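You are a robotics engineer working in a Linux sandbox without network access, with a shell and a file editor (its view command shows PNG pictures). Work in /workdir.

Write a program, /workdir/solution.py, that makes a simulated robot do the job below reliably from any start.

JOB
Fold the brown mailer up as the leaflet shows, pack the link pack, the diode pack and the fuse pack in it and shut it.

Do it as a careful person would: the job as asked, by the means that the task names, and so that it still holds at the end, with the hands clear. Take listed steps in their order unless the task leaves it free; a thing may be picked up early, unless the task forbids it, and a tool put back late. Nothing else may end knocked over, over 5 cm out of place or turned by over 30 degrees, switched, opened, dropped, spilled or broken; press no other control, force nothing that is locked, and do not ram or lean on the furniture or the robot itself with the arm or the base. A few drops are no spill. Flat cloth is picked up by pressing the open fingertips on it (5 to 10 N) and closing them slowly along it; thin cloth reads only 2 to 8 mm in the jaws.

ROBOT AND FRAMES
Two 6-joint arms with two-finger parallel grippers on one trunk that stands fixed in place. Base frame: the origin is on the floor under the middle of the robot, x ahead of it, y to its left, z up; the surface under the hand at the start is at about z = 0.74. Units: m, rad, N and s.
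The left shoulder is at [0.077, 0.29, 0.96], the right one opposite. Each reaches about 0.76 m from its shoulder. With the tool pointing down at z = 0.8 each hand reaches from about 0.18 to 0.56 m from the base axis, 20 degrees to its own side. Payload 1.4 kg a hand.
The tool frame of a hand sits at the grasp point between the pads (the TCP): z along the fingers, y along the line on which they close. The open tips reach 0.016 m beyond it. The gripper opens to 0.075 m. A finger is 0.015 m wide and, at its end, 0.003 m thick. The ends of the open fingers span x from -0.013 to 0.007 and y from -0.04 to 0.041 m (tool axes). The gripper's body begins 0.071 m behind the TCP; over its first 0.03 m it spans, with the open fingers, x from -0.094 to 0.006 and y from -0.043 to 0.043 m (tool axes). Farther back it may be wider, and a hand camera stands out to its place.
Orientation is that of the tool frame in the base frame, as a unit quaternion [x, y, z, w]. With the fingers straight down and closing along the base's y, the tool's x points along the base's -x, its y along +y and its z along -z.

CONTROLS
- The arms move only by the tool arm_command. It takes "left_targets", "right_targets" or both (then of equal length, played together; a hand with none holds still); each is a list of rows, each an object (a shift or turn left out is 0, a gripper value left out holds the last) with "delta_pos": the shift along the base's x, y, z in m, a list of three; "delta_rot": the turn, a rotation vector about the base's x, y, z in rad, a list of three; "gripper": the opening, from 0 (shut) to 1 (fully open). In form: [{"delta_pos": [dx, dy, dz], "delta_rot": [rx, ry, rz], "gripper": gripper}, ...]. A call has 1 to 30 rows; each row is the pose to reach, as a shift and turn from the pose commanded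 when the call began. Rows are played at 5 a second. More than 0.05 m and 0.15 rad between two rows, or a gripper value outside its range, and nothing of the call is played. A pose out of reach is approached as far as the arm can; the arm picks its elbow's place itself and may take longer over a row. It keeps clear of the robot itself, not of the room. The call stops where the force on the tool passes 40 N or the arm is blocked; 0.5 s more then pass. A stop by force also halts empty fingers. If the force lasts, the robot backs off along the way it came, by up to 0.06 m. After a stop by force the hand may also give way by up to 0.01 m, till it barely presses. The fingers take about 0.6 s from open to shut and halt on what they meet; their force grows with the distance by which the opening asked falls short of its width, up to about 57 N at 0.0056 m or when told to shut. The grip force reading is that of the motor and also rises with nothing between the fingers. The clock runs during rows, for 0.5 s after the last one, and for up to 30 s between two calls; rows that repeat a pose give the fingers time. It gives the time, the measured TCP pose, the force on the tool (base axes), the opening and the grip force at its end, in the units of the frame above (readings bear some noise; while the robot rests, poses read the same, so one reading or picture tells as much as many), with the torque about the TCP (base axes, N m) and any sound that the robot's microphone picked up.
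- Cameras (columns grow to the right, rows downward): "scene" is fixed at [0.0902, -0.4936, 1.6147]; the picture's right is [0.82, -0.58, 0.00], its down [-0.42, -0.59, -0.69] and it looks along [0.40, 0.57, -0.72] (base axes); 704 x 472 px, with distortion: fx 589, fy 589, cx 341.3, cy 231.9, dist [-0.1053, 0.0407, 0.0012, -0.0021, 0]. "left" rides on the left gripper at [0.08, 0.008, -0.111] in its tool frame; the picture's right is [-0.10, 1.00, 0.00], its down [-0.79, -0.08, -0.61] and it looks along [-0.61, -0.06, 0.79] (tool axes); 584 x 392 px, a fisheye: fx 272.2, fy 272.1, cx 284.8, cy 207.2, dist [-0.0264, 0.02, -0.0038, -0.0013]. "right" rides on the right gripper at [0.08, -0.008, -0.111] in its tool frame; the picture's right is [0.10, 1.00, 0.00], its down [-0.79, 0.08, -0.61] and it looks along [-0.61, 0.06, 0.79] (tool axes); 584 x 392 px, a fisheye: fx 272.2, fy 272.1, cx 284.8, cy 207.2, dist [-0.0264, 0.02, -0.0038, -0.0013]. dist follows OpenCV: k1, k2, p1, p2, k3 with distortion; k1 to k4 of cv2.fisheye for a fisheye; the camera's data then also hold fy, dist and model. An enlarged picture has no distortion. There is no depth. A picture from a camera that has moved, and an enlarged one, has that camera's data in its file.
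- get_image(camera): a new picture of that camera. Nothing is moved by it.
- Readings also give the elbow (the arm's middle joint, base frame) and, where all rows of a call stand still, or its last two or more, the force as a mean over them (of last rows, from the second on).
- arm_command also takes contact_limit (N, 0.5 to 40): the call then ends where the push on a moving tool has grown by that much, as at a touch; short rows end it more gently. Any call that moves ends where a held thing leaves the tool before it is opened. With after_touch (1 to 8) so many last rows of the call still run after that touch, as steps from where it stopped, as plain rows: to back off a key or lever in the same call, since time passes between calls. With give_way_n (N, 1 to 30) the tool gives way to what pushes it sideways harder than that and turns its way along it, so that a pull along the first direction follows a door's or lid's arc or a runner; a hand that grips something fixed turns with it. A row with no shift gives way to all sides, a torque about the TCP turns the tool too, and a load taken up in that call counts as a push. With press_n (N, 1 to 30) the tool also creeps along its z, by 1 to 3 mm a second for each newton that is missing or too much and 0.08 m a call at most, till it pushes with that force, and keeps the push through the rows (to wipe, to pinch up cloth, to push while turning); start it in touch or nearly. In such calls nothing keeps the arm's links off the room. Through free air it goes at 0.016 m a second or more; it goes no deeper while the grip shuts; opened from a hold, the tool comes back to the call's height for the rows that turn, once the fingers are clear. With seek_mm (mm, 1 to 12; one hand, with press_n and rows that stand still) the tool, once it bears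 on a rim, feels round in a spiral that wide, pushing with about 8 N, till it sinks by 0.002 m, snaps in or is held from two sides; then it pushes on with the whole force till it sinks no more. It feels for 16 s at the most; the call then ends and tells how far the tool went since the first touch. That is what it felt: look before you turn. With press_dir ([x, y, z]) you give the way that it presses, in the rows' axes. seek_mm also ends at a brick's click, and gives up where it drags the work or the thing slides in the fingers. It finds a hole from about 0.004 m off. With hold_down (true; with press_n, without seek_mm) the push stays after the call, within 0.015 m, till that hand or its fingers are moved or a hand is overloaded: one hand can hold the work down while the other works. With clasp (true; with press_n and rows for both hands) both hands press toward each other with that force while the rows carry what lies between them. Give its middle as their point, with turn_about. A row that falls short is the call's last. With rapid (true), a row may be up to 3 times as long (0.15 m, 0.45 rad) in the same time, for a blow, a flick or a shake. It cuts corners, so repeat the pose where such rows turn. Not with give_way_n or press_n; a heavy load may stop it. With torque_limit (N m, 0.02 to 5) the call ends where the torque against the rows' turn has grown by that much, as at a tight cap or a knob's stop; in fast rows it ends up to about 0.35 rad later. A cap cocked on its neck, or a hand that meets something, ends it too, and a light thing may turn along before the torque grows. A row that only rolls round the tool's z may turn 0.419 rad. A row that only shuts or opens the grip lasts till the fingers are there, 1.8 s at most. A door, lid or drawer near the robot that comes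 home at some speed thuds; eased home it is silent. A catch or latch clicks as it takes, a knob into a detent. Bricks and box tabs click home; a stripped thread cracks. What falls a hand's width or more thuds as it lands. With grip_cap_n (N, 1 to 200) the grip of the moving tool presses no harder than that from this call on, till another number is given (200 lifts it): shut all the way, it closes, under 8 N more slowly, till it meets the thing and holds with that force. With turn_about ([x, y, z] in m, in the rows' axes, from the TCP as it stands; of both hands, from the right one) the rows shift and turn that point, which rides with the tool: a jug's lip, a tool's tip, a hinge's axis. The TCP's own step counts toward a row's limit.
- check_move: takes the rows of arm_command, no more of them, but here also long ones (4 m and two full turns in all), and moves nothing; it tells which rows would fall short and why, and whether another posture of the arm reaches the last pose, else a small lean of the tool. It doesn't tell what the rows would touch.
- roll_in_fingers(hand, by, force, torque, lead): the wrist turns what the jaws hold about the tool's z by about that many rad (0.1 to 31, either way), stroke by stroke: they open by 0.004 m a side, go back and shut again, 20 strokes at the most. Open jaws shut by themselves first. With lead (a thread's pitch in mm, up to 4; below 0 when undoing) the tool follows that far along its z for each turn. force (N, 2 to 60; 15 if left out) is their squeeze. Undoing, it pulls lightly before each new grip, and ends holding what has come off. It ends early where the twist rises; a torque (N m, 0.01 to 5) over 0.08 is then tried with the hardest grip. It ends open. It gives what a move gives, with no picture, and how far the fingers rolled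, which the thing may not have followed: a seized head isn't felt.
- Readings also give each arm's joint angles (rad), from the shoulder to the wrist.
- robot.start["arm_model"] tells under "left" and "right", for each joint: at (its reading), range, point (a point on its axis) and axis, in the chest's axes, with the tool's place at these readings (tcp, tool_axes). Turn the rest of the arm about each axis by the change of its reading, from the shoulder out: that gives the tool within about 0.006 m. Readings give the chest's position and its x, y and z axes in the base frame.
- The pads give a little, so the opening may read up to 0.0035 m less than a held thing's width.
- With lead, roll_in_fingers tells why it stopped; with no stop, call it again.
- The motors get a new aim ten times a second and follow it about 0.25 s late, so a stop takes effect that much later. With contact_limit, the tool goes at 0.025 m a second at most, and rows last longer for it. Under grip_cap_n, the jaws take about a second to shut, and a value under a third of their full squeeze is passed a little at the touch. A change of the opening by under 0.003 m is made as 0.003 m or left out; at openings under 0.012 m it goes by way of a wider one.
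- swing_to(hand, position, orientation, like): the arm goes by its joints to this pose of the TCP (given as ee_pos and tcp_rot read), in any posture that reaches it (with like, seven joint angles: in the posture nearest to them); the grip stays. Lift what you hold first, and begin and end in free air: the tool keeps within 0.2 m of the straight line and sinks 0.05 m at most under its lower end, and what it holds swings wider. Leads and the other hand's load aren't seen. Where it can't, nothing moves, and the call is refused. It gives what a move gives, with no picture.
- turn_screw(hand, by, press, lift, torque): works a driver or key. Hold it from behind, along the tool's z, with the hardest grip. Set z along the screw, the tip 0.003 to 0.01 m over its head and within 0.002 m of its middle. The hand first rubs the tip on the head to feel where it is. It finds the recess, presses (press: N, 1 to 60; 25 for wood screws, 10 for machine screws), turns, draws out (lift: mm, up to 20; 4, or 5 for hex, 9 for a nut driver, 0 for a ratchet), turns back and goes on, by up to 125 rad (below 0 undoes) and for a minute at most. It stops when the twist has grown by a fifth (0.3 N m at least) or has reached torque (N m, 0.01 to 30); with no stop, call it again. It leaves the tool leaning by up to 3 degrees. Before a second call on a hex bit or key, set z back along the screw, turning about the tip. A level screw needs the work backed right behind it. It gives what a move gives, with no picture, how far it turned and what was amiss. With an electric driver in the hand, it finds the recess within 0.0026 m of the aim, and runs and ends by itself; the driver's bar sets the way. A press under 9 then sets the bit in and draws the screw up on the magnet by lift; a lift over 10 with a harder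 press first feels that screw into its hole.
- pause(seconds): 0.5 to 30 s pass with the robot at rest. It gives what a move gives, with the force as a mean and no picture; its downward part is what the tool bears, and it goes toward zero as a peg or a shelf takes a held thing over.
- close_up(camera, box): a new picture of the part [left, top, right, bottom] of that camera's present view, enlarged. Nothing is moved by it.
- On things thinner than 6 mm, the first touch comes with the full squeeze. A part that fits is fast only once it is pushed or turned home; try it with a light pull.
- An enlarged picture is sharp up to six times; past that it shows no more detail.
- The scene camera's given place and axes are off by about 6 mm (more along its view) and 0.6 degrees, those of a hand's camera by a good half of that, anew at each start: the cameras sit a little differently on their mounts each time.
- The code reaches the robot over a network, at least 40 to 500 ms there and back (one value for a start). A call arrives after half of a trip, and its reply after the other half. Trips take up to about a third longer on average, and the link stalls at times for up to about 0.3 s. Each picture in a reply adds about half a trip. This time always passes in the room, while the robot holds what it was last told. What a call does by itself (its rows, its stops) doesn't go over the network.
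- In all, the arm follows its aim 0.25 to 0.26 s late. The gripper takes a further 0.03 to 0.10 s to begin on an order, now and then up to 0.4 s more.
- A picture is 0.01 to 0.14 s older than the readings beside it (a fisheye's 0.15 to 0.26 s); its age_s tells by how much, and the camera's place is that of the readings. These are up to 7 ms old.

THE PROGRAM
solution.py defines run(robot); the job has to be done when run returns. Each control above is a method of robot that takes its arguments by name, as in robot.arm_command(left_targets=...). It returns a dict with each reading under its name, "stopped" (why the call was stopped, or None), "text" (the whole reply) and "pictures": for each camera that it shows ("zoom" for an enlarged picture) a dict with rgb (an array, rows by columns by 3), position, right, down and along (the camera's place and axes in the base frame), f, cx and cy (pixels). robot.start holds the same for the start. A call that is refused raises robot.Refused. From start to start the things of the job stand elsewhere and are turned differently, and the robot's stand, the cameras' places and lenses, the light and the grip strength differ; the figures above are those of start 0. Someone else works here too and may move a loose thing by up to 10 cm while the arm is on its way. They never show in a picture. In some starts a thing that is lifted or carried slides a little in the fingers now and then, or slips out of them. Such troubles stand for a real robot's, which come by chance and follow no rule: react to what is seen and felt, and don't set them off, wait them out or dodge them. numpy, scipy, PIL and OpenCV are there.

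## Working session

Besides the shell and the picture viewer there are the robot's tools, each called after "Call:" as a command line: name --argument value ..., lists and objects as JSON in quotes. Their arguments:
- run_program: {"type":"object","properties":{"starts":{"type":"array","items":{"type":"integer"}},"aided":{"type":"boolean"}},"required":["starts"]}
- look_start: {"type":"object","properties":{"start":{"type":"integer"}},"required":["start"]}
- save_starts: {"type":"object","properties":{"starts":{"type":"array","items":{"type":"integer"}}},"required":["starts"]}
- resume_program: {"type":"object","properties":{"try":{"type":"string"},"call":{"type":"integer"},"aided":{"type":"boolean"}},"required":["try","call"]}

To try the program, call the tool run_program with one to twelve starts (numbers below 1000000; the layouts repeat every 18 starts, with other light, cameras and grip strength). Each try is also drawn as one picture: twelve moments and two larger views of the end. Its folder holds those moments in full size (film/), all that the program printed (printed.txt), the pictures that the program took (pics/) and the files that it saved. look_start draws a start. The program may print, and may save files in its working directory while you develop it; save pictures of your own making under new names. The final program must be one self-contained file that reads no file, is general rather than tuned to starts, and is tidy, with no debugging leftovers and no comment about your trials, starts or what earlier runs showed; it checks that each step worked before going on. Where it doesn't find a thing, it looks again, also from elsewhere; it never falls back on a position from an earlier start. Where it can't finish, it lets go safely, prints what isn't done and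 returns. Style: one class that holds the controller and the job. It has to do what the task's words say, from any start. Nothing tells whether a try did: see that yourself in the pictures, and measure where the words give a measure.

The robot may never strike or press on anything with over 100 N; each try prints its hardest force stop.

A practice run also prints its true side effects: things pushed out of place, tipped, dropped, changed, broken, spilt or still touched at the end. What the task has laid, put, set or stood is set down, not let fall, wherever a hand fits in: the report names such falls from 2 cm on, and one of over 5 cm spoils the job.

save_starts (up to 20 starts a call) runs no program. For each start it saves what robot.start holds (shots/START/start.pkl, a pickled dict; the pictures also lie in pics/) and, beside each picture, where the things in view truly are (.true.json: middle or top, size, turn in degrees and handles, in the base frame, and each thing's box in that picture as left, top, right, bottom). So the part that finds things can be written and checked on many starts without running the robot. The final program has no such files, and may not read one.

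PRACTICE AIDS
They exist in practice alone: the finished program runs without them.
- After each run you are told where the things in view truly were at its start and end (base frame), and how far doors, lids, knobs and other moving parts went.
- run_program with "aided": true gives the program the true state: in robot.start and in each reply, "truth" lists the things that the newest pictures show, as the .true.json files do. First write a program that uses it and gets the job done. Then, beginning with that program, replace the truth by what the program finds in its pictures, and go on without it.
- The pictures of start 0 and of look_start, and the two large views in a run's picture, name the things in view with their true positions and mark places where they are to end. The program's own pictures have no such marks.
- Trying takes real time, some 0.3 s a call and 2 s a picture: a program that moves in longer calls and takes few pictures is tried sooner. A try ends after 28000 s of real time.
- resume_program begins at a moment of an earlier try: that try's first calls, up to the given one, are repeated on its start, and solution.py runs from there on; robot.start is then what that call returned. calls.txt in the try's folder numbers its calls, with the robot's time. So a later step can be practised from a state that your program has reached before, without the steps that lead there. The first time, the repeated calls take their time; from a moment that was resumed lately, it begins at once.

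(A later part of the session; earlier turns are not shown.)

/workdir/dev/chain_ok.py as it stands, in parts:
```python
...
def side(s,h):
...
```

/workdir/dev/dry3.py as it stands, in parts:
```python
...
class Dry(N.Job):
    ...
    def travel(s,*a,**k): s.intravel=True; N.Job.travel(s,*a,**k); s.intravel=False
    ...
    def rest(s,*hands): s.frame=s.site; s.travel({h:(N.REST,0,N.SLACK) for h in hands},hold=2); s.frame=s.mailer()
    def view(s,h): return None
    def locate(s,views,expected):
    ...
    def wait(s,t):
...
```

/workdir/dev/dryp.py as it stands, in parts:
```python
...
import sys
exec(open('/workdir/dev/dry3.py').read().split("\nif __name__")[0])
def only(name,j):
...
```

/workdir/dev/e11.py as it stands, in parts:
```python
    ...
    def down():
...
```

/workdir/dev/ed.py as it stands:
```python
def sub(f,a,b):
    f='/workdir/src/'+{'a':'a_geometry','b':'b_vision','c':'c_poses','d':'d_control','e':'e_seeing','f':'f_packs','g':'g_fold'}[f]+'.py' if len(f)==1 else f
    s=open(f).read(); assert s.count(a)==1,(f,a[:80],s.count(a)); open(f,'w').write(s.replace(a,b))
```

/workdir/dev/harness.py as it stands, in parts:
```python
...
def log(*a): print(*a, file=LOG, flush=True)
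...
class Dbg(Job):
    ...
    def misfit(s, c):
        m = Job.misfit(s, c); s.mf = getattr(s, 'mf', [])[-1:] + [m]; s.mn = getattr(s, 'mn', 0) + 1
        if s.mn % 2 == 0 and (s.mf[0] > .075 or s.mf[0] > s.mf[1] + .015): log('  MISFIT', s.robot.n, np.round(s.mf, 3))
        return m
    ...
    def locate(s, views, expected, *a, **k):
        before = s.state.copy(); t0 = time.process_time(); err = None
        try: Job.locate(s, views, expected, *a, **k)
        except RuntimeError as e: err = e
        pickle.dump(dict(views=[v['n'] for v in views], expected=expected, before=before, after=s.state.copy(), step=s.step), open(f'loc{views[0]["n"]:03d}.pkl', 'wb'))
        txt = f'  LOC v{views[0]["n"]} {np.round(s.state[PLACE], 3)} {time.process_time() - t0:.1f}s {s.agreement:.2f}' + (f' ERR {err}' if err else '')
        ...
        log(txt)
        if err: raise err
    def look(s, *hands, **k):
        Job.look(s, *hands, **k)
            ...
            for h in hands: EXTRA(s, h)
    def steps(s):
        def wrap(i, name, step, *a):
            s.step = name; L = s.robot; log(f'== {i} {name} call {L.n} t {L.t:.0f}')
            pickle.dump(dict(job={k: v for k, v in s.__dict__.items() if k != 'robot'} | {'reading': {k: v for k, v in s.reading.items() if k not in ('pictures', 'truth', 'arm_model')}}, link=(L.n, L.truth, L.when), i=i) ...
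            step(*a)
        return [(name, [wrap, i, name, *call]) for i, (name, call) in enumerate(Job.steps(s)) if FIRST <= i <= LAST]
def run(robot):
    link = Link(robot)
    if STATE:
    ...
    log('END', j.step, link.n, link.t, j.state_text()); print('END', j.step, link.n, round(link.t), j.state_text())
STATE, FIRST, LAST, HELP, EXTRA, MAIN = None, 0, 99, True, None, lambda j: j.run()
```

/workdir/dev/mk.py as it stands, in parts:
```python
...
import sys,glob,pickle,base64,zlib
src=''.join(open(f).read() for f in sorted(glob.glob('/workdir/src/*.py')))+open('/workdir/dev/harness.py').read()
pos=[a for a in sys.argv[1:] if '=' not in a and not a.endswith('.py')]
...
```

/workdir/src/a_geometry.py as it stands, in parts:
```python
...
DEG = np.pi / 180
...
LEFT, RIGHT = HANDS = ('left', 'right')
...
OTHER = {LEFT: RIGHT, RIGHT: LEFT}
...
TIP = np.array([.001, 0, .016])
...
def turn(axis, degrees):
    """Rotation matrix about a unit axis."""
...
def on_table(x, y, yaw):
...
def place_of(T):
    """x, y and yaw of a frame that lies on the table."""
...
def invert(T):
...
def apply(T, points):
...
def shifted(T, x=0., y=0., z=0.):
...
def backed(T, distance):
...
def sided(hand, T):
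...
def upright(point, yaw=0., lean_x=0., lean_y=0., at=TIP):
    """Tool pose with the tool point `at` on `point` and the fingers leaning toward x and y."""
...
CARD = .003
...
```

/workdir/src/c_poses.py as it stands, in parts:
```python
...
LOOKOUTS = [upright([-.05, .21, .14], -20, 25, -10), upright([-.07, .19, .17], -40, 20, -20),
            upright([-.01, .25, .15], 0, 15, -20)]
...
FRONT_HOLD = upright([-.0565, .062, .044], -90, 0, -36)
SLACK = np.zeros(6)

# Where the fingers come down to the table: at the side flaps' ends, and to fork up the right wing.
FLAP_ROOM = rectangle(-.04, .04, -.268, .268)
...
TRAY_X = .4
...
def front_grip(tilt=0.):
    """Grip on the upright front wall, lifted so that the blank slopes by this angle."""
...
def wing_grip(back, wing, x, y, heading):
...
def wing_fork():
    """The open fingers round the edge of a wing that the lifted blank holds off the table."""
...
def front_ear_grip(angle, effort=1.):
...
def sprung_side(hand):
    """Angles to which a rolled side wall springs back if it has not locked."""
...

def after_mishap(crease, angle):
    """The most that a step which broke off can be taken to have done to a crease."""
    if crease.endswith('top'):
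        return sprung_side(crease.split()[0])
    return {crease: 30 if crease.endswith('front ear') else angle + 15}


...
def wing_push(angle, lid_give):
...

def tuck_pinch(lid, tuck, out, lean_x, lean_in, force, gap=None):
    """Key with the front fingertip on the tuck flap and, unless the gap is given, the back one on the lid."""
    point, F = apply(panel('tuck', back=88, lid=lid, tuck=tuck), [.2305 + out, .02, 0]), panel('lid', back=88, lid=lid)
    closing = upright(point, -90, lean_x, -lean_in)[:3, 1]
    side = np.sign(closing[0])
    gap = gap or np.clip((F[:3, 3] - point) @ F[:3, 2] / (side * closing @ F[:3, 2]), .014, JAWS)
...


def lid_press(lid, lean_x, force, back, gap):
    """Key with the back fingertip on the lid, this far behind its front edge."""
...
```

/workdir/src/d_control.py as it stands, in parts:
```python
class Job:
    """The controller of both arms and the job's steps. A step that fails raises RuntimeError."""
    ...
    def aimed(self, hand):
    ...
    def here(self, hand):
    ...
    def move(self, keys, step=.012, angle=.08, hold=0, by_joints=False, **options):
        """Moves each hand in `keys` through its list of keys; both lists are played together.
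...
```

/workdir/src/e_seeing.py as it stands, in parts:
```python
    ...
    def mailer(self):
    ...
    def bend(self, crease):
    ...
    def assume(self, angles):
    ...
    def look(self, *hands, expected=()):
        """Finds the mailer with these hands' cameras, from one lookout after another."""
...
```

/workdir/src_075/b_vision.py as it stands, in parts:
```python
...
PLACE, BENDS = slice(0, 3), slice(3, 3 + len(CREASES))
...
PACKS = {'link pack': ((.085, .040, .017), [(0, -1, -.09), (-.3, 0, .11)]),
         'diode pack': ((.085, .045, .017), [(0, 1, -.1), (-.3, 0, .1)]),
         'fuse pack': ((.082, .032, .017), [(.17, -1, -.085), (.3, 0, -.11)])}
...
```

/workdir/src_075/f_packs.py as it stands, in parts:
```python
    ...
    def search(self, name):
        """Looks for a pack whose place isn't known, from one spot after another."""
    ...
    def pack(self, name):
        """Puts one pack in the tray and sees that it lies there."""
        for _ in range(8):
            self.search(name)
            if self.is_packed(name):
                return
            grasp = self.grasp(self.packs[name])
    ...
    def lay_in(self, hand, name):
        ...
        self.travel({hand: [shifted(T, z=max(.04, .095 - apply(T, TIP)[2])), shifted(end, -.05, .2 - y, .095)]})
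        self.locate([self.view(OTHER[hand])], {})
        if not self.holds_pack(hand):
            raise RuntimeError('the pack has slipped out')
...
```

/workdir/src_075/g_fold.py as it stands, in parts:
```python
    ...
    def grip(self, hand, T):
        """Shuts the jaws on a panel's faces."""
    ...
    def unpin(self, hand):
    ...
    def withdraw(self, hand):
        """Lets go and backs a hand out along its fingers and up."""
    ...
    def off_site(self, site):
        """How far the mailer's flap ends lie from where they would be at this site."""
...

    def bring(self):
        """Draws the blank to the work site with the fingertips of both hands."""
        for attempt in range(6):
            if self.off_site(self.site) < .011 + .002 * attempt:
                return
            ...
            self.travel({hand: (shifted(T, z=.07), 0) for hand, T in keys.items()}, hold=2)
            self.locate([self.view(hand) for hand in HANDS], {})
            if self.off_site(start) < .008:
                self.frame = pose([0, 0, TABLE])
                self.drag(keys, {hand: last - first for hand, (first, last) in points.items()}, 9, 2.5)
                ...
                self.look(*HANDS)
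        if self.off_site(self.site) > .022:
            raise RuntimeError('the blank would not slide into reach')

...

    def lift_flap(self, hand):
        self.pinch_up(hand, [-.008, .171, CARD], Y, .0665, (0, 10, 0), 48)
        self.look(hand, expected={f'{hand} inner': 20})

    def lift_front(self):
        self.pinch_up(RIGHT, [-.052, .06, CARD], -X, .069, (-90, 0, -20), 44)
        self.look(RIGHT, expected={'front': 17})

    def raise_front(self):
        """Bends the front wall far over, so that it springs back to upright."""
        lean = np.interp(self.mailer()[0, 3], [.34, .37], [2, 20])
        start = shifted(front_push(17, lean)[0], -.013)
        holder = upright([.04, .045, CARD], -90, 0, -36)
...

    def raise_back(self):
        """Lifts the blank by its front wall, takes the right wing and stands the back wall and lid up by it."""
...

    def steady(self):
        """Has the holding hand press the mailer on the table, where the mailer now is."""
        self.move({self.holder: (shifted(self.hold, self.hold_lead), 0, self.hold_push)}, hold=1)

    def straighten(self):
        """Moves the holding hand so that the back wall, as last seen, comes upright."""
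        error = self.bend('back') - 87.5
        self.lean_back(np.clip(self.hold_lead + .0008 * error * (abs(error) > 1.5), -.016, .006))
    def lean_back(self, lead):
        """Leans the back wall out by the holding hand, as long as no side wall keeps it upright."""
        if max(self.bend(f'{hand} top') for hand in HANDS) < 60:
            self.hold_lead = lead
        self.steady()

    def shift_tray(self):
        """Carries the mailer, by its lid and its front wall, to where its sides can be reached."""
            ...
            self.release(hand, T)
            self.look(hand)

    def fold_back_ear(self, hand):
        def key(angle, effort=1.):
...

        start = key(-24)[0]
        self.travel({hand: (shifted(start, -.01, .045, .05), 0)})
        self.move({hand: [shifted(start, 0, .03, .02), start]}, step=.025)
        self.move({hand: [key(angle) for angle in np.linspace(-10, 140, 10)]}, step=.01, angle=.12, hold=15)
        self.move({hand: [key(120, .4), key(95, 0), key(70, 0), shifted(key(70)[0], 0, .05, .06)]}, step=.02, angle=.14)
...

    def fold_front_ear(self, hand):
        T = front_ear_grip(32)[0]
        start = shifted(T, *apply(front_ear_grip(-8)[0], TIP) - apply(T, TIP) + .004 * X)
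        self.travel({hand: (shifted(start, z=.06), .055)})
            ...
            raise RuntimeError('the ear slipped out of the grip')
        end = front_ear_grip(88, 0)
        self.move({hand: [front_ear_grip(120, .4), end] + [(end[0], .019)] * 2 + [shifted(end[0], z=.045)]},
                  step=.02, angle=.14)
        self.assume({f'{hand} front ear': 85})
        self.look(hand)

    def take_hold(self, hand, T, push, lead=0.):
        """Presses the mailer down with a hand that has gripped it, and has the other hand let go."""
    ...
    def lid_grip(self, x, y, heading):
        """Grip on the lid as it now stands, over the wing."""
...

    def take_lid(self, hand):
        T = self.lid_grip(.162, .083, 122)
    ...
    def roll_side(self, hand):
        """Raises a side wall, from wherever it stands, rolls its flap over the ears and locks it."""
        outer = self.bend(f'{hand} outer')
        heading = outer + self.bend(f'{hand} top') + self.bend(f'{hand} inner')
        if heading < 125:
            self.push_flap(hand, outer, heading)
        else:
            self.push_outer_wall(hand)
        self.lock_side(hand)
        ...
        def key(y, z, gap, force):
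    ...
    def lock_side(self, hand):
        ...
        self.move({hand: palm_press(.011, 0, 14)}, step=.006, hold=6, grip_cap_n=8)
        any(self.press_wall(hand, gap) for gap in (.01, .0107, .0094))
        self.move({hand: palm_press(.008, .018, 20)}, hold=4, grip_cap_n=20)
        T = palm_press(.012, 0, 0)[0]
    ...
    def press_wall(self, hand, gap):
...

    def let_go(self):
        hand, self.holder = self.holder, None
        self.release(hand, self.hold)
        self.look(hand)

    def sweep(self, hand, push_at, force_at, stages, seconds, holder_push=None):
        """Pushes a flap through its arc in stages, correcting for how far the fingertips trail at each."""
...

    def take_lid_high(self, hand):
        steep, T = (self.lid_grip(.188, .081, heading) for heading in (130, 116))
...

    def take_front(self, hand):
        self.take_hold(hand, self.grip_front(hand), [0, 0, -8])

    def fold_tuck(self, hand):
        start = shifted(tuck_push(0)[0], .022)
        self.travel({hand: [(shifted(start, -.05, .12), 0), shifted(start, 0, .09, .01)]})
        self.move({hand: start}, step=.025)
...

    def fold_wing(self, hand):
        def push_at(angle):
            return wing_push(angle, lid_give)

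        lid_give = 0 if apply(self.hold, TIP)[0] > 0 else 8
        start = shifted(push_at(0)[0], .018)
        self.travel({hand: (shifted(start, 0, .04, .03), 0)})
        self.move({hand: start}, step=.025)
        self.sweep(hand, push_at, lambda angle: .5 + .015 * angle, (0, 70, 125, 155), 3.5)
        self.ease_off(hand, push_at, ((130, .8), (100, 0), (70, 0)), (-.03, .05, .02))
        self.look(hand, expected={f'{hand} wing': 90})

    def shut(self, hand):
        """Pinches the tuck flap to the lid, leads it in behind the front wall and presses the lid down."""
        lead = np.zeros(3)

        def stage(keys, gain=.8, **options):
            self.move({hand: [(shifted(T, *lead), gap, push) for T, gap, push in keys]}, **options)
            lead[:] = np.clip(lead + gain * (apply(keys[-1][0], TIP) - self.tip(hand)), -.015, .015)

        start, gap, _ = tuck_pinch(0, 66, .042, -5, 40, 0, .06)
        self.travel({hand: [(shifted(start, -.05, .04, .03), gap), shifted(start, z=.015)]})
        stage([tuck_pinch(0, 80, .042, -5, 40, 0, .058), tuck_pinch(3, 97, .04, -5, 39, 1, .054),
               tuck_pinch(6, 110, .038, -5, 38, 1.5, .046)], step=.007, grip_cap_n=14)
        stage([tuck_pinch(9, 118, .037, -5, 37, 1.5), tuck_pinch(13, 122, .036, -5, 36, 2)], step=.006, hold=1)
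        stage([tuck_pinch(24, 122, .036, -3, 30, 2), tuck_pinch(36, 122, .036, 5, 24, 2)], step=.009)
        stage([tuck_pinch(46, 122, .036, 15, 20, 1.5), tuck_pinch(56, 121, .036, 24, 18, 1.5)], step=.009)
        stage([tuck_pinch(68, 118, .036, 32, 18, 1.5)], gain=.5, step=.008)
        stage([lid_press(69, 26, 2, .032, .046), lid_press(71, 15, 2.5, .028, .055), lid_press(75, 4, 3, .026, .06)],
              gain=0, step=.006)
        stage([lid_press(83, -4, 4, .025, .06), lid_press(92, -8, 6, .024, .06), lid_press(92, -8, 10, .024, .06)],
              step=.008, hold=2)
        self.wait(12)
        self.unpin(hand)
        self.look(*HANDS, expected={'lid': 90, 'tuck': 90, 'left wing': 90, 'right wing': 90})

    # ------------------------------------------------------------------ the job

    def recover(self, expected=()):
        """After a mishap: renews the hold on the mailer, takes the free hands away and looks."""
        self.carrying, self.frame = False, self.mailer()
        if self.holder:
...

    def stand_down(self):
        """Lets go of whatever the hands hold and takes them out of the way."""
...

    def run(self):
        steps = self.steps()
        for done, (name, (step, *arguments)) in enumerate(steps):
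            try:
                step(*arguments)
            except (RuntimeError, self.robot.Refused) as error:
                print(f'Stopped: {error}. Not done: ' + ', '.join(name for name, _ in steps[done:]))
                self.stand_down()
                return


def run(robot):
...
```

```bash
cd /workdir; cat > /tmp/e.py <<'E'
exec(open('/workdir/dev/ed.py').read())
import re
src=open('/workdir/src/g_fold.py').read()
def method(name, new):
    global src
    m=re.search(r'    def '+name+r'\(self.*?(?=\n    def |\n    # ---|\n\n\ndef )',src,re.S); assert m,name
    src=src[:m.start()]+new.strip('\n')+('\n' if new else '')+src[m.end()+(0 if new else 1):]
def rep(a,b):
    global src
    assert src.count(a)==1,(a,src.count(a)); src=src.replace(a,b)
rep('''    def bring(self):
''','''    def bring(self, tolerance=.011):
''')
rep('''< .011 + .002 * attempt:''','''< tolerance + .002 * attempt:''')
rep('''            self.locate([self.view(hand) for hand in HANDS], {})
            if self.off_site(start) < .008:
''','''            if not self.locate([self.view(hand) for hand in HANDS], {}):
                self.look(*HANDS)
            elif self.off_site(start) < .008:
''')
rep('''        if self.off_site(self.site) > .022:
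''','''        if self.off_site(self.site) > tolerance + .011:
''')
rep('''    def lift_flap(self, hand):
''','''    def lift_flap(self, hand):
        self.bring(.03)
''')
rep('''    def lift_front(self):
''','''    def lift_front(self):
        self.bring(.03)
''')
rep('''springs back to upright."""
''','''springs back to upright."""
        self.bring(.03)
''')
method('raise_back','''
    def fork_wing(self):
        """Lifts the blank by its front wall, so that the right hand gets round the wing and grips it."""
        self.bring(.03)
        fork = wing_fork()
        self.travel({RIGHT: (shifted(fork, 0, .06, .06), .06), LEFT: (shifted(front_grip(), z=.05), .045)})
        self.move({LEFT: front_grip()}, step=.025)
        self.grip(LEFT, front_grip())
        self.move({LEFT: [front_grip(5), front_grip(17)],
                   RIGHT: [shifted(fork, 0, .06, .03), shifted(fork, 0, .055, .005)]}, step=.015, hold=1)
        self.move({RIGHT: fork}, step=.015)
        raised = [wing_grip(12, 27, .178, .11, 86), wing_grip(27, 22, .178, .11, 100)]
        self.move({LEFT: [front_grip(8.5), front_grip()], RIGHT: raised}, step=.015, hold=1)
        self.grip(RIGHT, raised[-1])
        self.move({LEFT: [(front_grip(), .0225)] * 3 + [shifted(front_grip(), z=.045)]}, step=.025)
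        self.assume({'back': 22, 'lid': 4, 'right wing': 22})

    def raise_back(self):
        """Stands the back wall and the lid up by the right wing, while the left hand pins the floor."""
        if self.bend('back') < 28:
            self.fork_wing()
        else:
            self.grip_from_side(RIGHT, wing_grip(self.bend('back'), self.bend('right wing'), .178, .11, 100))
        pin, sloped = upright([-.008, 0, CARD], -90, 10, -16), {name: self.bend(name) for name in ('back', 'right wing')}
        self.move({LEFT: (shifted(pin, z=.085), 0)}, step=.025)
        self.pin(LEFT, pin, 16)
        angles = self.state[BENDS].copy()
        self.locate([self.view(LEFT)], {})
        self.state[BENDS] = angles
        tip = self.tip(RIGHT)
        at = (.0565 + np.hypot(tip[0] - .0565, tip[2]), .092 + (tip[1] - .092) / np.cos(sloped['right wing'] * DEG), 100)
        self.move({RIGHT: [(wing_grip(back, wing, *at), 0, turn(Y, -back) @ [-.5, 0, .7 + .024 * back])
                           for back, wing in ((40, 20), (60, 15), (82, 7)) if back > min(sloped['back'], 80)]}, hold=1)
        lag = np.clip(self.aimed(RIGHT)[0, 3] - self.here(RIGHT)[0, 3] - .003, -.01, 0)
        self.move({RIGHT: (shifted(wing_grip(83, 7, *at), lag), 0, [-3, 0, -14])})
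        self.assume({'back': 80})
        self.unpin(LEFT)
        self.travel({LEFT: upright([-.04, .2, .12], -60, 10, -25)})
        self.take_hold(RIGHT, 'wing', wing_grip(86, 5, *at), [-3, 0, -16], lag)
        self.look(LEFT, expected={'back': 85, 'lid': 2, 'right wing': 5})
''')
rep('''        pin, sloped = upright([-.008, 0, CARD], -90, 10, -16), {name: self.bend(name) for name in ('back', 'right wing')}
''','''        pin, angles = upright([-.008, 0, CARD], -90, 10, -16), self.state[BENDS].copy()
''')
rep('''        angles = self.state[BENDS].copy()
        self.locate''','''        self.locate''')
rep("sloped['right wing']","self.bend('right wing')"); rep("min(sloped['back'], 80)","self.bend('back')")
rep("if self.bend('back') < 28:\n","if self.bend('back') < 28:\n")
method('steady','''
    def steady(self):
        """Has the holding hand press the mailer on the table, where the mailer now is."""
        if self.gap(self.holder) < GRIPPED:
            raise RuntimeError('the hold on the mailer was lost')
        self.move({self.holder: (shifted(self.hold, self.hold_lead), 0, self.hold_push)}, hold=1)
''')
src=src.replace('< .0007','< GRIPPED')
rep('''        if max(self.bend(f'{hand} top') for hand in HANDS) < 60:
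            self.hold_lead = lead
        self.steady()
''','''        if not self.is_braced():
            self.hold_lead = lead
        self.steady()

    def is_braced(self):
        return max(self.bend(f'{hand} top') for hand in HANDS) >= 60
''')
method('shift_tray','''
    def shift_tray(self, tolerance):
        """Carries the mailer, by its front wall and with the holding hand, to where its sides can be reached."""
        self.site = on_table(TRAY_X, self.site[1, 3], 0)
        holder, hand = self.holder, OTHER[self.holder or LEFT]
        for attempt in range(3):
            if self.off_site(self.site) < tolerance + .004 * attempt:
                return
            T, way = self.grip_front(hand), invert(self.mailer()) @ shifted(self.site, .003)
            keys = {hand: [(T, 0, [3 if holder else 0, 0, -1]), sided(hand, way) @ T]}
            if holder:
                held = shifted(self.hold, self.hold_lead)
                keys[holder] = [(held, 0, [-3, 0, -4]), sided(holder, way) @ held]
            self.move(keys, step=.008, hold=1)
            self.state[PLACE] = place_of(self.site)
            self.frame = self.mailer()
            if holder:
                self.steady()
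            self.release(hand, 'front')
            self.look(hand)
''')
rep('''        start = key(-24)[0]
''','''        self.hold_lid(OTHER[hand])
        start, most = key(-24)[0], 144 + 10 * (self.attempt > 0)
''')
rep('np.linspace(-10, 140, 10)','np.linspace(-10, most, 10)')
rep('''    def fold_front_ear(self, hand):
''','''    def fold_front_ear(self, hand):
        self.hold_lid(OTHER[hand])
''')
rep('''        end = front_ear_grip(88, 0)
''','''        self.assume({f'{hand} front ear': 85})
        end = front_ear_grip(88, 0)
''')
rep('''        self.assume({f'{hand} front ear': 85})
        self.look(hand)
''','''        self.look(hand)
''')
method('take_hold','''
    def take_hold(self, hand, part, T, push, lead=0.):
        """Presses the mailer down with a hand that has gripped this part of it, and has the other hand let go."""
        other, other_part, keys = self.holder, self.held, {hand: (shifted(T, lead), 0, push)}
        if other:
            keys[other] = (self.here(other), 0, SLACK)
        self.move(keys, hold=int(not other))
        self.holder, self.held, self.hold, self.hold_push, self.hold_lead = hand, part, T, np.array(push), lead
        if other:
            self.release(other, other_part)
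            self.look(other)
''')
method('release','''
    def release(self, hand, part):
        """Opens a holding hand and takes it off the lid or the front wall."""
        T, aside = self.here(hand), .055 * (part != 'front')
        self.move({hand: [(T, 0, SLACK)] + [(T, .035)] * 3 + [shifted(T, 0, aside, .08)]}, step=.025)

    def let_go(self):
        hand, part = self.holder, self.held
        if hand:
            self.holder = self.held = None
            self.release(hand, part)
            self.look(hand)
''')
src=src.replace('''    def let_go(self):
        hand, self.holder = self.holder, None
        self.release(hand, self.hold)
        self.look(hand)

''','')
method('take_lid','''
    def grip_from_side(self, hand, T):
        self.travel({hand: [(shifted(T, -.04, .06, .09), .055), shifted(T, 0, .055, .08)]})
        self.move({hand: [backed(T, .02), T]}, step=.025)
        self.grip(hand, T)

    def hold_lid(self, hand):
        """Has a hand hold the mailer down by its lid, at a place where the other hand reaches its side."""
        if (self.holder, self.held) == (hand, 'lid'):
            return self.shift_tray(.03)
        if not self.holder and not self.is_braced():
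            self.raise_back()
        if self.holder == hand:
            self.hold_lid(OTHER[hand])
        self.grip_from_side(hand, self.lid_grip(.162, .083, 122))
        self.take_hold(hand, 'lid', wing_grip(88, 0, .162, .083, 122), [-3, 0, -18], -.001)
        self.shift_tray(.016)
''')
rep('''and locks it."""
        outer = self.bend(f'{hand} outer')
''','''and locks it."""
        self.hold_lid(OTHER[hand])
        outer = self.bend(f'{hand} outer')
        if self.attempt and outer < 20:
            # A back ear that is not quite in lies on the wall and keeps it down.
            self.fold_back_ear(hand)
''')
rep('''        any(self.press_wall(hand, gap) for gap in (.01, .0107, .0094))
''','''        for gap in (.01, .0107, .0094):
            if self.press_wall(hand, gap):
                break
''')
method('take_lid_high','''
    def hold_lid_high(self, hand):
        """Has a hand hold the lid near its top, which leaves the tuck flap and the other wing free."""
        if (self.holder, self.held) == (hand, 'top'):
            return
        if not self.holder:
            self.shift_tray(.035)
        steep, T = (self.lid_grip(.188, .072, heading) for heading in (130, 116))
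        self.travel({hand: [(shifted(steep, -.08, .1, .04), .045), shifted(steep, 0, .094, .04)]})
        self.move({hand: [backed(T, .02), T]}, step=.025)
        self.grip(hand, T)
        self.take_hold(hand, 'top', wing_grip(88, 0, .188, .072, 116), [0, 0, -12])
''')
method('take_front','''
    def hold_front(self, hand):
        if (self.holder, self.held) != (hand, 'front'):
            self.take_hold(hand, 'front', self.grip_front(hand), [0, 0, -8])
''')
rep('''    def fold_tuck(self, hand):
''','''    def fold_tuck(self, hand):
        self.hold_lid_high(OTHER[hand])
''')
method('fold_wing','''
    def fold_wing(self, hand):
        """Folds a wing in and, since it shows only from the far side, frees the other hand to look at it."""
        def push_at(angle):
            return wing_push(angle, 0 if first else 8)

        first, wing = self.bend(f'{OTHER[hand]} wing') < 60, f'{hand} wing'
        (self.hold_lid_high if first else self.hold_front)(OTHER[hand])
        start = shifted(push_at(0)[0], .018)
        self.travel({hand: (shifted(start, 0, .04, .03), 0)})
        self.move({hand: start}, step=.025)
        self.sweep(hand, push_at, lambda angle: .5 + .015 * angle, (0, 70, 125, 155), 3.5)
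        self.ease_off(hand, push_at, ((130, .8), (100, 0), (70, 0)), (-.03, .05, .02))
        self.look(hand, expected={wing: 88})
        self.hold_front(hand) if first else self.let_go()
        self.assume({wing: 0})
        self.look(OTHER[hand], expected={wing: 88})
''')
rep('''        self.hold_front(hand) if first else self.let_go()
''','''        if first:
            self.hold_front(hand)
        else:
            self.let_go()
''')
rep('''        start, gap, _ = tuck_pinch(0, 66''','''        self.let_go()
        start, gap, _ = tuck_pinch(0, 66''')
i=src.index('    def recover(self'); j=src.index('    def stand_down')
src=src[:i]+'''    def recover(self, expected):
        """After a mishap: renews the hold on the mailer, takes the free hands away and looks."""
        self.carrying, self.frame = False, self.mailer()
        if self.holder and self.gap(self.holder) < GRIPPED:
            self.holder = self.held = None
        if self.holder:
            self.steady()
        elif not self.is_braced() and self.bend('back') > 20:
            expected = {'back': self.bend('back') / 2, **expected}
            self.assume({'back': 0})
        free = [hand for hand in HANDS if hand != self.holder]
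        for hand in free:
            self.withdraw(hand)
        self.look(*free, expected=expected)

    def persist(self, goal, step, *arguments):
        """Repeats a step till it runs through or, if its goal names a crease and an angle, till that bend is seen."""
        def unbent():
            return {crease: angle for crease, angle in goal.items() if self.bend(crease) < angle}

        for self.attempt in range(4):
            try:
                step(*arguments)
                if not unbent():
                    return
                trouble = f'the {next(iter(goal))} did not stay folded'
            except RuntimeError as error:
                trouble = str(error)
                self.recover(after_mishap(unbent()))
                if goal and not unbent():
                    return
            print(f'Setback: {trouble}')
        raise RuntimeError(trouble)

    def steps(self):
        """Each step's name, its goal (see persist) and its method with any arguments."""
        return [('find the blank', {}, self.survey),
                ('make room', {}, self.clear_site),
                ('bring the blank', {}, self.bring),
                *((f'lift the {hand} flap', {f'{hand} inner': 12}, self.lift_flap, hand) for hand in HANDS),
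                ('lift the front wall', {'front': 12}, self.lift_front),
                ('raise the front wall', {'front': 75}, self.raise_front),
                ('raise the back wall', {'back': 65}, self.raise_back),
                *((f'fold the {hand} {ear}', {f'{hand} {ear}': 60}, step, hand) for hand in (RIGHT, LEFT)
                  for ear, step in (('back ear', self.fold_back_ear), ('front ear', self.fold_front_ear))),
                *((f'roll in the {hand} side', {f'{hand} top': 60}, self.roll_side, hand) for hand in HANDS),
                *((f'pack the {name}', {}, self.pack, name) for name in PACKS),
                ('fold the tuck flap', {'tuck': 55}, self.fold_tuck, RIGHT),
                *((f'fold the {hand} wing', {f'{hand} wing': 65}, self.fold_wing, hand) for hand in (RIGHT, LEFT)),
                ('shut the lid', {'lid': 82}, self.shut, LEFT)]

'''+src[j:]
method('run','''
    def run(self):
        steps = self.steps()
        for done, (_, *step) in enumerate(steps):
            try:
                self.persist(*step)
            except (RuntimeError, self.robot.Refused) as error:
                print(f'Stopped: {error}. Not done: ' + ', '.join(name for name, *_ in steps[done:]))
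                self.stand_down()
                return
''')
open('/workdir/src/g_fold.py','w').write(src)
sub('c','''def after_mishap(crease, angle):
    """The most that a step which broke off can be taken to have done to a crease."""
    if crease.endswith('top'):
        return sprung_side(crease.split()[0])
    return {crease: 30 if crease.endswith('front ear') else angle + 15}
''','''def after_mishap(goal):
    """The most that a step with this goal, which broke off, can be taken to have done to its creases."""
    for hand in HANDS:
        if f'{hand} top' in goal:
            return sprung_side(hand)
    return {crease: 30 if crease.endswith(('ear', 'wing')) else angle + 15 for crease, angle in goal.items()}
''')
sub('c','''SLACK = np.zeros(6)
''','''SLACK = np.zeros(6)
GRIPPED = .0007
''')
sub('f','''        self.locate([self.view(OTHER[hand])], {})
''','''        if not self.locate([self.view(OTHER[hand])], {}):
            raise RuntimeError('the tray was not recognised')
''')
sub('f','''lies there."""
        for _ in range(8):
''','''lies there."""
        self.let_go()
        for _ in range(8):
            self.shift_tray(.05)
''')
E
python3 /tmp/e.py; tail -c 900 src/g_fold.py; cat dev/dry3.py
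```

```text
d', {'lid': 82}, self.shut, LEFT)]

    def stand_down(self):
        """Lets go of whatever the hands hold and takes them out of the way."""
        self.carrying, self.frame = False, self.mailer()
        for hand in sorted(HANDS, key=lambda hand: hand == self.holder):
            try:
                self.withdraw(hand)
                self.rest(hand)
            except (RuntimeError, self.robot.Refused) as error:
                print(f'The {hand} hand is not clear: {error}')

    def run(self):
        steps = self.steps()
        for done, (_, *step) in enumerate(steps):
            try:
                self.persist(*step)
            except (RuntimeError, self.robot.Refused) as error:
                print(f'Stopped: {error}. Not done: ' + ', '.join(name for name, *_ in steps[done:]))
                self.stand_down()
                return



def run(robot):
    Job(robot).run()
"""dry3.py LAYOUT [x y [trayx]] : dry run of src/*.py with stubbed vision"""
import glob,pickle
exec(open('/workdir/dev/dry2.py').read().split("\nif __name__")[0])
ns={}; exec(''.join(open(f).read() for f in sorted(glob.glob('/workdir/src/*.py'))),ns); N=type('N',(),{k:staticmethod(v) if callable(v) and not isinstance(v,type) else v for k,v in ns.items() if not k.startswith('__')})
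class Dry(N.Job):
    def __init__(s,f,place=None): s.f=f; s.aims=[]; s.opening={h:1 for h in HANDS}; s.fixed=place; s.rec=[]; s.fakegap=None; N.Job.__init__(s,f)
    def servo_pose(s,h,q,w): s.aims.append((h,q)); s.rec.append((s.f.step,h,q,w)); return N.Job.servo_pose(s,h,q,w)
    def play(s,rows,options):
        A=[]; it=iter(s.aims)
        for row in rows:
            for h,(T,g) in row.items():
                if g is not None: s.opening[h]=min(1,g/.075)
                a=next(it,None)
                if a: A.append((*a,s.opening[h]))
        s.aims=[]; fr=s.frame; s.frame=s.mailer(); quick=len(A)>0 and getattr(s,'intravel',False)
        s.f.look(s,A[::2]+A[1::2][-1:] if len(rows[0])==1 else A,{c:s.bend(c) for c in N.CREASES} if quick else None); s.frame=fr
        N.Job.play(s,rows,options); s.reading['text']='click'
    def travel(s,*a,**k): s.intravel=True; N.Job.travel(s,*a,**k); s.intravel=False
    def gap(s,h): return s.fakegap or (.064 if s.f.step.startswith('lift') else .009 if s.f.step.endswith('side') else .002)
    def misfit(s,c): return 0
    def rest(s,*hands): s.frame=s.site; s.travel({h:(N.REST,0,N.SLACK) for h in hands},hold=2); s.frame=s.mailer()
    def view(s,h): return None
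    def locate(s,views,expected):
        for c,a in expected.items(): s.state[N.BENDS][N.CREASES.index(c)]=a[0] if isinstance(a,tuple) else a
        if s.f.step.startswith('shift'): s.state[N.PLACE]=N.place_of(s.site)
        s.frame=s.mailer()
    def survey(s):
        T={t['name']:t for t in s.f.truth}; m=T['brown mailer']; s.state[N.PLACE]=[*m['centre'][:2],m['yaw']+90]
        for x,y,z,*t in N.SURVEY: N.Job.travel(s,{h:(N.upright([x,y,z],*t),0) for h in HANDS})
        s.true={n:[*T[n]['centre'][:2],T[n]['yaw'],N.PACKS[n][0]] for n in N.PACKS}; s.packs=dict(s.true); ns['find_pack']=lambda v,st,n,*a:s.true[n]
        G=N.GRID; y0=m['centre'][1]; s.obstacles=((G[...,0]<.2)|(G[...,1]>y0+.39)|((G[...,0]>max(.63,m['centre'][0]+.305))&(abs(G[...,1]-y0)<.2))|((G[...,1]<y0-.345)&(G[...,0]>.27)&(G[...,0]<.56)&(G[...,1]>y0-.36))|((G[...,1]<y0-.42)&(G[...,0]>.62))).astype(np.float32)
        s.walls=N.grown(cv2.erode(s.obstacles*(G[...,0]>.25),np.ones((11,11))),.06)
        if s.fixed:
            s.state[N.PLACE]=[*s.fixed[:2],0]; s.frame=s.site=s.mailer(); s.walls*=0
            for n,p in zip(N.PACKS,((.45,-.25),(.4,-.27),(.45,.33))): s.packs[n]=s.true[n]=[*p,0,N.PACKS[n][0]]
    def clear_site(s):
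        if not s.fixed: N.Job.clear_site(s); print('  site',s.site[:2,3].round(3))
    def slide(s,name,hand,press,shift):
        print('  slide',name,np.round(s.true[name][:3],2),np.round(shift,3),hand,'lean',round(np.degrees(np.arccos(-press[2,2])))); N.Job.slide(s,name,hand,press,shift)
        s.packs[name]=s.true[name]=[s.true[name][0]+shift[0],s.true[name][1]+shift[1],*s.true[name][2:]]
    def carry(s,hand,name,T):
        s.fakegap=s.packs[name][3][1]; N.Job.carry(s,hand,name,T); s.fakegap=None; s.packs[name]=s.true[name]=[*ap(s.mailer(),[.007,N.SLOTS[name],0])[:2],0,N.PACKS[name][0]]
    def withdraw(s,h): raise
    def wait(s,t):
        if t==1: raise
        N.Job.wait(s,t)
def dry(n,place=None,quiet=False,only=None):
    f=Fake2(n,quiet); j=Dry(f,place)
    if place and len(place)>2: ns['TRAY_X']=place[2]
    for name,(step,*a) in j.steps():
        f.step=name
        if only and not only(name,j): continue
        try: step(*a)
        except (RuntimeError,TypeError) as e: f.say('ERROR '+str(e),0)
    return f,j
if __name__=='__main__':
    f,j=dry(int(sys.argv[1]),[float(a) for a in sys.argv[2:]]); print('t',round(f.t),'calls',f.calls); pickle.dump(j.rec,open('/tmp/rec.pkl','wb'))
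```

```bash
cd /workdir; cat > /tmp/e.py <<'E'
exec(open('/workdir/dev/ed.py').read())
sub('g','''        self.look(LEFT, expected={'back': 85, 'lid': 2, 'right wing': 5})
''','''        self.look(LEFT, expected={'back': 85, 'lid': 2, 'right wing': 5})
        if self.bend('back') < 65:
            self.holder = self.held = None
            raise RuntimeError('the back wall did not come up')
''')
sub('g',"self.bend(f'{OTHER[hand]} wing') < 60, f'{hand} wing'","hand == RIGHT, f'{hand} wing'")
sub('g','self.shift_tray(.035)','self.shift_tray(.04)')
sub('g','''                return



def run''','''                return


def run''')
s=open('/workdir/src/g_fold.py').read()
i=s.index('    def shut(self'); j=s.index('    # ------------------------------------------------------------------ the job')
s=s[:i]+'''    def shut(self, hand):
        """Pinches the tuck flap to the lid, leads it in behind the front wall and presses the lid down."""
        def stage(keys, gain=.8, **options):
            self.move({hand: [(shifted(T, *lead), gap, push) for T, gap, push in keys]}, **options)
            lead[:] = np.clip(lead + gain * (apply(keys[-1][0], TIP) - self.tip(hand)), -.015, .015)

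        def pinch(angle, *rest):
            return tuck_pinch(max(angle, lid), *rest)

        self.let_go()
        lead, lid = np.zeros(3), self.bend('lid') * (self.attempt > 0)
        start, gap, _ = pinch(0, 66, .042, 0, .06) if lid < 66 else lid_press(lid - 8, 4, 0, .026, .06)
        self.travel({hand: [(shifted(start, -.05, .04, .03), gap), shifted(start, z=.015)]})
        if lid < 66:
            stage([pinch(0, 80, .042, 0, .058), pinch(3, 97, .04, 1, .054), pinch(6, 110, .038, 1.5, .046)],
                  step=.007, grip_cap_n=14)
            stage([pinch(9, 118, .037, 1.5), pinch(13, 122, .036, 2)], step=.006, hold=1)
            stage([pinch(24, 122, .036, 2), pinch(36, 122, .036, 2)], step=.009)
            stage([pinch(46, 122, .036, 1.5), pinch(56, 121, .036, 1.5)], step=.009)
            stage([pinch(68, 118, .036, 1.5)], gain=.5, step=.008)
            stage([lid_press(69, 26, 2, .032, .046), lid_press(71, 15, 2.5, .028, .055),
                   lid_press(75, 4, 3, .026, .06)], gain=0, step=.006)
        stage([lid_press(83, -4, 4, .025, .06), lid_press(92, -8, 6, .024, .06), lid_press(92, -8, 10, .024, .06)],
              step=.008, hold=2)
        self.wait(12)
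        self.unpin(hand)
        self.look(*HANDS, expected={'lid': 90})

'''+s[j:]
open('/workdir/src/g_fold.py','w').write(s)
sub('c','''def tuck_pinch(lid, tuck, out, lean_x, lean_in, force, gap=None):''','''def tuck_pinch(lid, tuck, out, force, gap=None):''')
sub('c','''    closing = upright(point, -90, lean_x, -lean_in)[:3, 1]
''','''    lean_x, lean_in = (np.interp(lid, [0, 13, 24, 36, 46, 56, 68], values)
                       for values in ((-5, -5, -3, 5, 15, 24, 32), (40, 36, 30, 24, 20, 18, 18)))
    closing = upright(point, -90, lean_x, -lean_in)[:3, 1]
''')
sub('g','''        self.look(*HANDS, expected={'lid': 90})
''','''        self.assume({'tuck': 88, 'left wing': 90, 'right wing': 90})
        self.look(*HANDS, expected={'lid': 90})
''')
H='/workdir/dev/harness.py'
sub(H,'''        try: Job.locate(s, views, expected, *a, **k)
        except RuntimeError as e: err = e
''','''        err = not Job.locate(s, views, expected, *a, **k)
''')
sub(H,"        if err: raise err\n","        return not err\n")
h=open(H).read(); i=h.index('    def steps(s):'); j=h.index('def run(robot):')
h=h[:i]+'''    def steps(s):
        return [(name, (i, name), *call) for i, (name, *call) in enumerate(Job.steps(s)) if FIRST <= i <= LAST]
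    def persist(s, tag, *a):
        i, name = tag; s.step = name; L = s.robot; log(f'== {i} {name} call {L.n} t {L.t:.0f}')
        pickle.dump(dict(job={k: v for k, v in s.__dict__.items() if k != 'robot'} | {'reading': {k: v for k, v in s.reading.items() if k not in ('pictures', 'truth', 'arm_model')}}, link=(L.n, L.truth, L.when), i=i), open(f'state{i:02d}.pkl', 'wb'))
        Job.persist(s, *a)
    def recover(s, e): log('  RECOVER', sys.exc_info()[1]); Job.recover(s, e)
'''+h[j:]
h=h.replace("if s.mn % 2 == 0 and (s.mf[0] > .075 or s.mf[0] > s.mf[1] + .015): log('  MISFIT', s.robot.n, np.round(s.mf, 3))","if s.mn % 2 == 0 and s.mf[0] > s.mf[1] + .0003: log('  SLACK?', s.robot.n, np.round(1e6 * np.array(s.mf)), 'YES' * int(s.mf[0] > s.mf[1] + .025 ** 2))")
h=h.replace("STATE, FIRST, LAST, HELP, EXTRA, MAIN = None, 0, 99, True,","STATE, FIRST, LAST, HELP, EXTRA, MAIN = None, 0, 99, False,")
open(H,'w').write(h)
D='/workdir/dev/dry3.py'
sub(D,"    def rest(s,*hands): s.frame=s.site; s.travel({h:(N.REST,0,N.SLACK) for h in hands},hold=2); s.frame=s.mailer()","    def rest(s,*hands,at=N.LOOKOUTS[0]): s.frame=s.site; s.travel({h:(at,0,N.SLACK) for h in hands},hold=2); s.frame=s.mailer()")
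sub(D,"""        if s.f.step.startswith('shift'): s.state[N.PLACE]=N.place_of(s.site)
        s.frame=s.mailer()
""","""        s.frame=s.mailer(); s.nloc=getattr(s,'nloc',0)+1
        return not(ELSEWHERE and s.nloc%3 and sys._getframe(1).f_code.co_name=='look')
    def recover(s,e): raise
""")
sub(D,"for name,(step,*a) in j.steps():","for name,goal,step,*a in j.steps():")
sub(D,"s.f.step.endswith('side')","s.f.step.endswith('side') and h!=s.holder")
sub(D,"class Dry(","import os; ELSEWHERE=os.environ.get('ELSE')\nclass Dry(")
E
python3 /tmp/e.py; cat dev/mk.py; python3 dev/dry3.py 0 2>&1 | tail -40 | cut -c1-170
```

```text
#!/usr/bin/env python3
"""mk.py [RUN STEP] [NAME=value ...] [extra.py] : solution.py = src + harness"""
import sys,glob,pickle,base64,zlib
src=''.join(open(f).read() for f in sorted(glob.glob('/workdir/src/*.py')))+open('/workdir/dev/harness.py').read()
pos=[a for a in sys.argv[1:] if '=' not in a and not a.endswith('.py')]
if pos:
    f=glob.glob(f'/workdir/runs/{pos[0]}*/state{int(pos[1]):02d}.pkl')[0]; raw=open(f,'rb').read(); st=pickle.loads(raw)
    src+=f"STATE=pickle.loads(zlib.decompress(base64.b64decode({base64.b64encode(zlib.compress(raw))!r}))); FIRST={st['i']}\n"; print('try',f.split('/')[-2],'call',st['link'][0])
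for a in sys.argv[1:]:
    if a.endswith('.py'): src+=open(a).read()
    elif '=' in a: src+=a+'\n'
open('/workdir/solution.py','w').write(src); compile(src,'solution.py','exec')
  slide diode pack [ 0.61 -0.18 57.  ] [ 0.    -0.056] right lean 20
  !! make room call 8 limit right 0.00026 
  site [0.368 0.065]
  !! raise the front wall call 50 table left -3.26 row 3/7
  !! fold the right back ear call 72 table right -3.59 row 0/6
t 656 calls 252
```

```bash
cd /workdir; ELSE=1 python3 dev/dry3.py 0 2>&1 | tail -30 | cut -c1-150; python3 dev/dry3.py 7 .345 .08 2>&1 | tail | cut -c1-150
```

```text
  slide diode pack [ 0.61 -0.18 57.  ] [ 0.    -0.056] right lean 20
  !! make room call 8 limit right 0.00026 
  site [0.368 0.065]
  !! raise the front wall call 57 table left -3.26 row 3/7
  !! fold the right back ear call 82 table right -3.59 row 0/6
t 778 calls 303
t 632 calls 244
```

```bash
cd /workdir; python3 dev/mk.py
```

```text
(no output)
```

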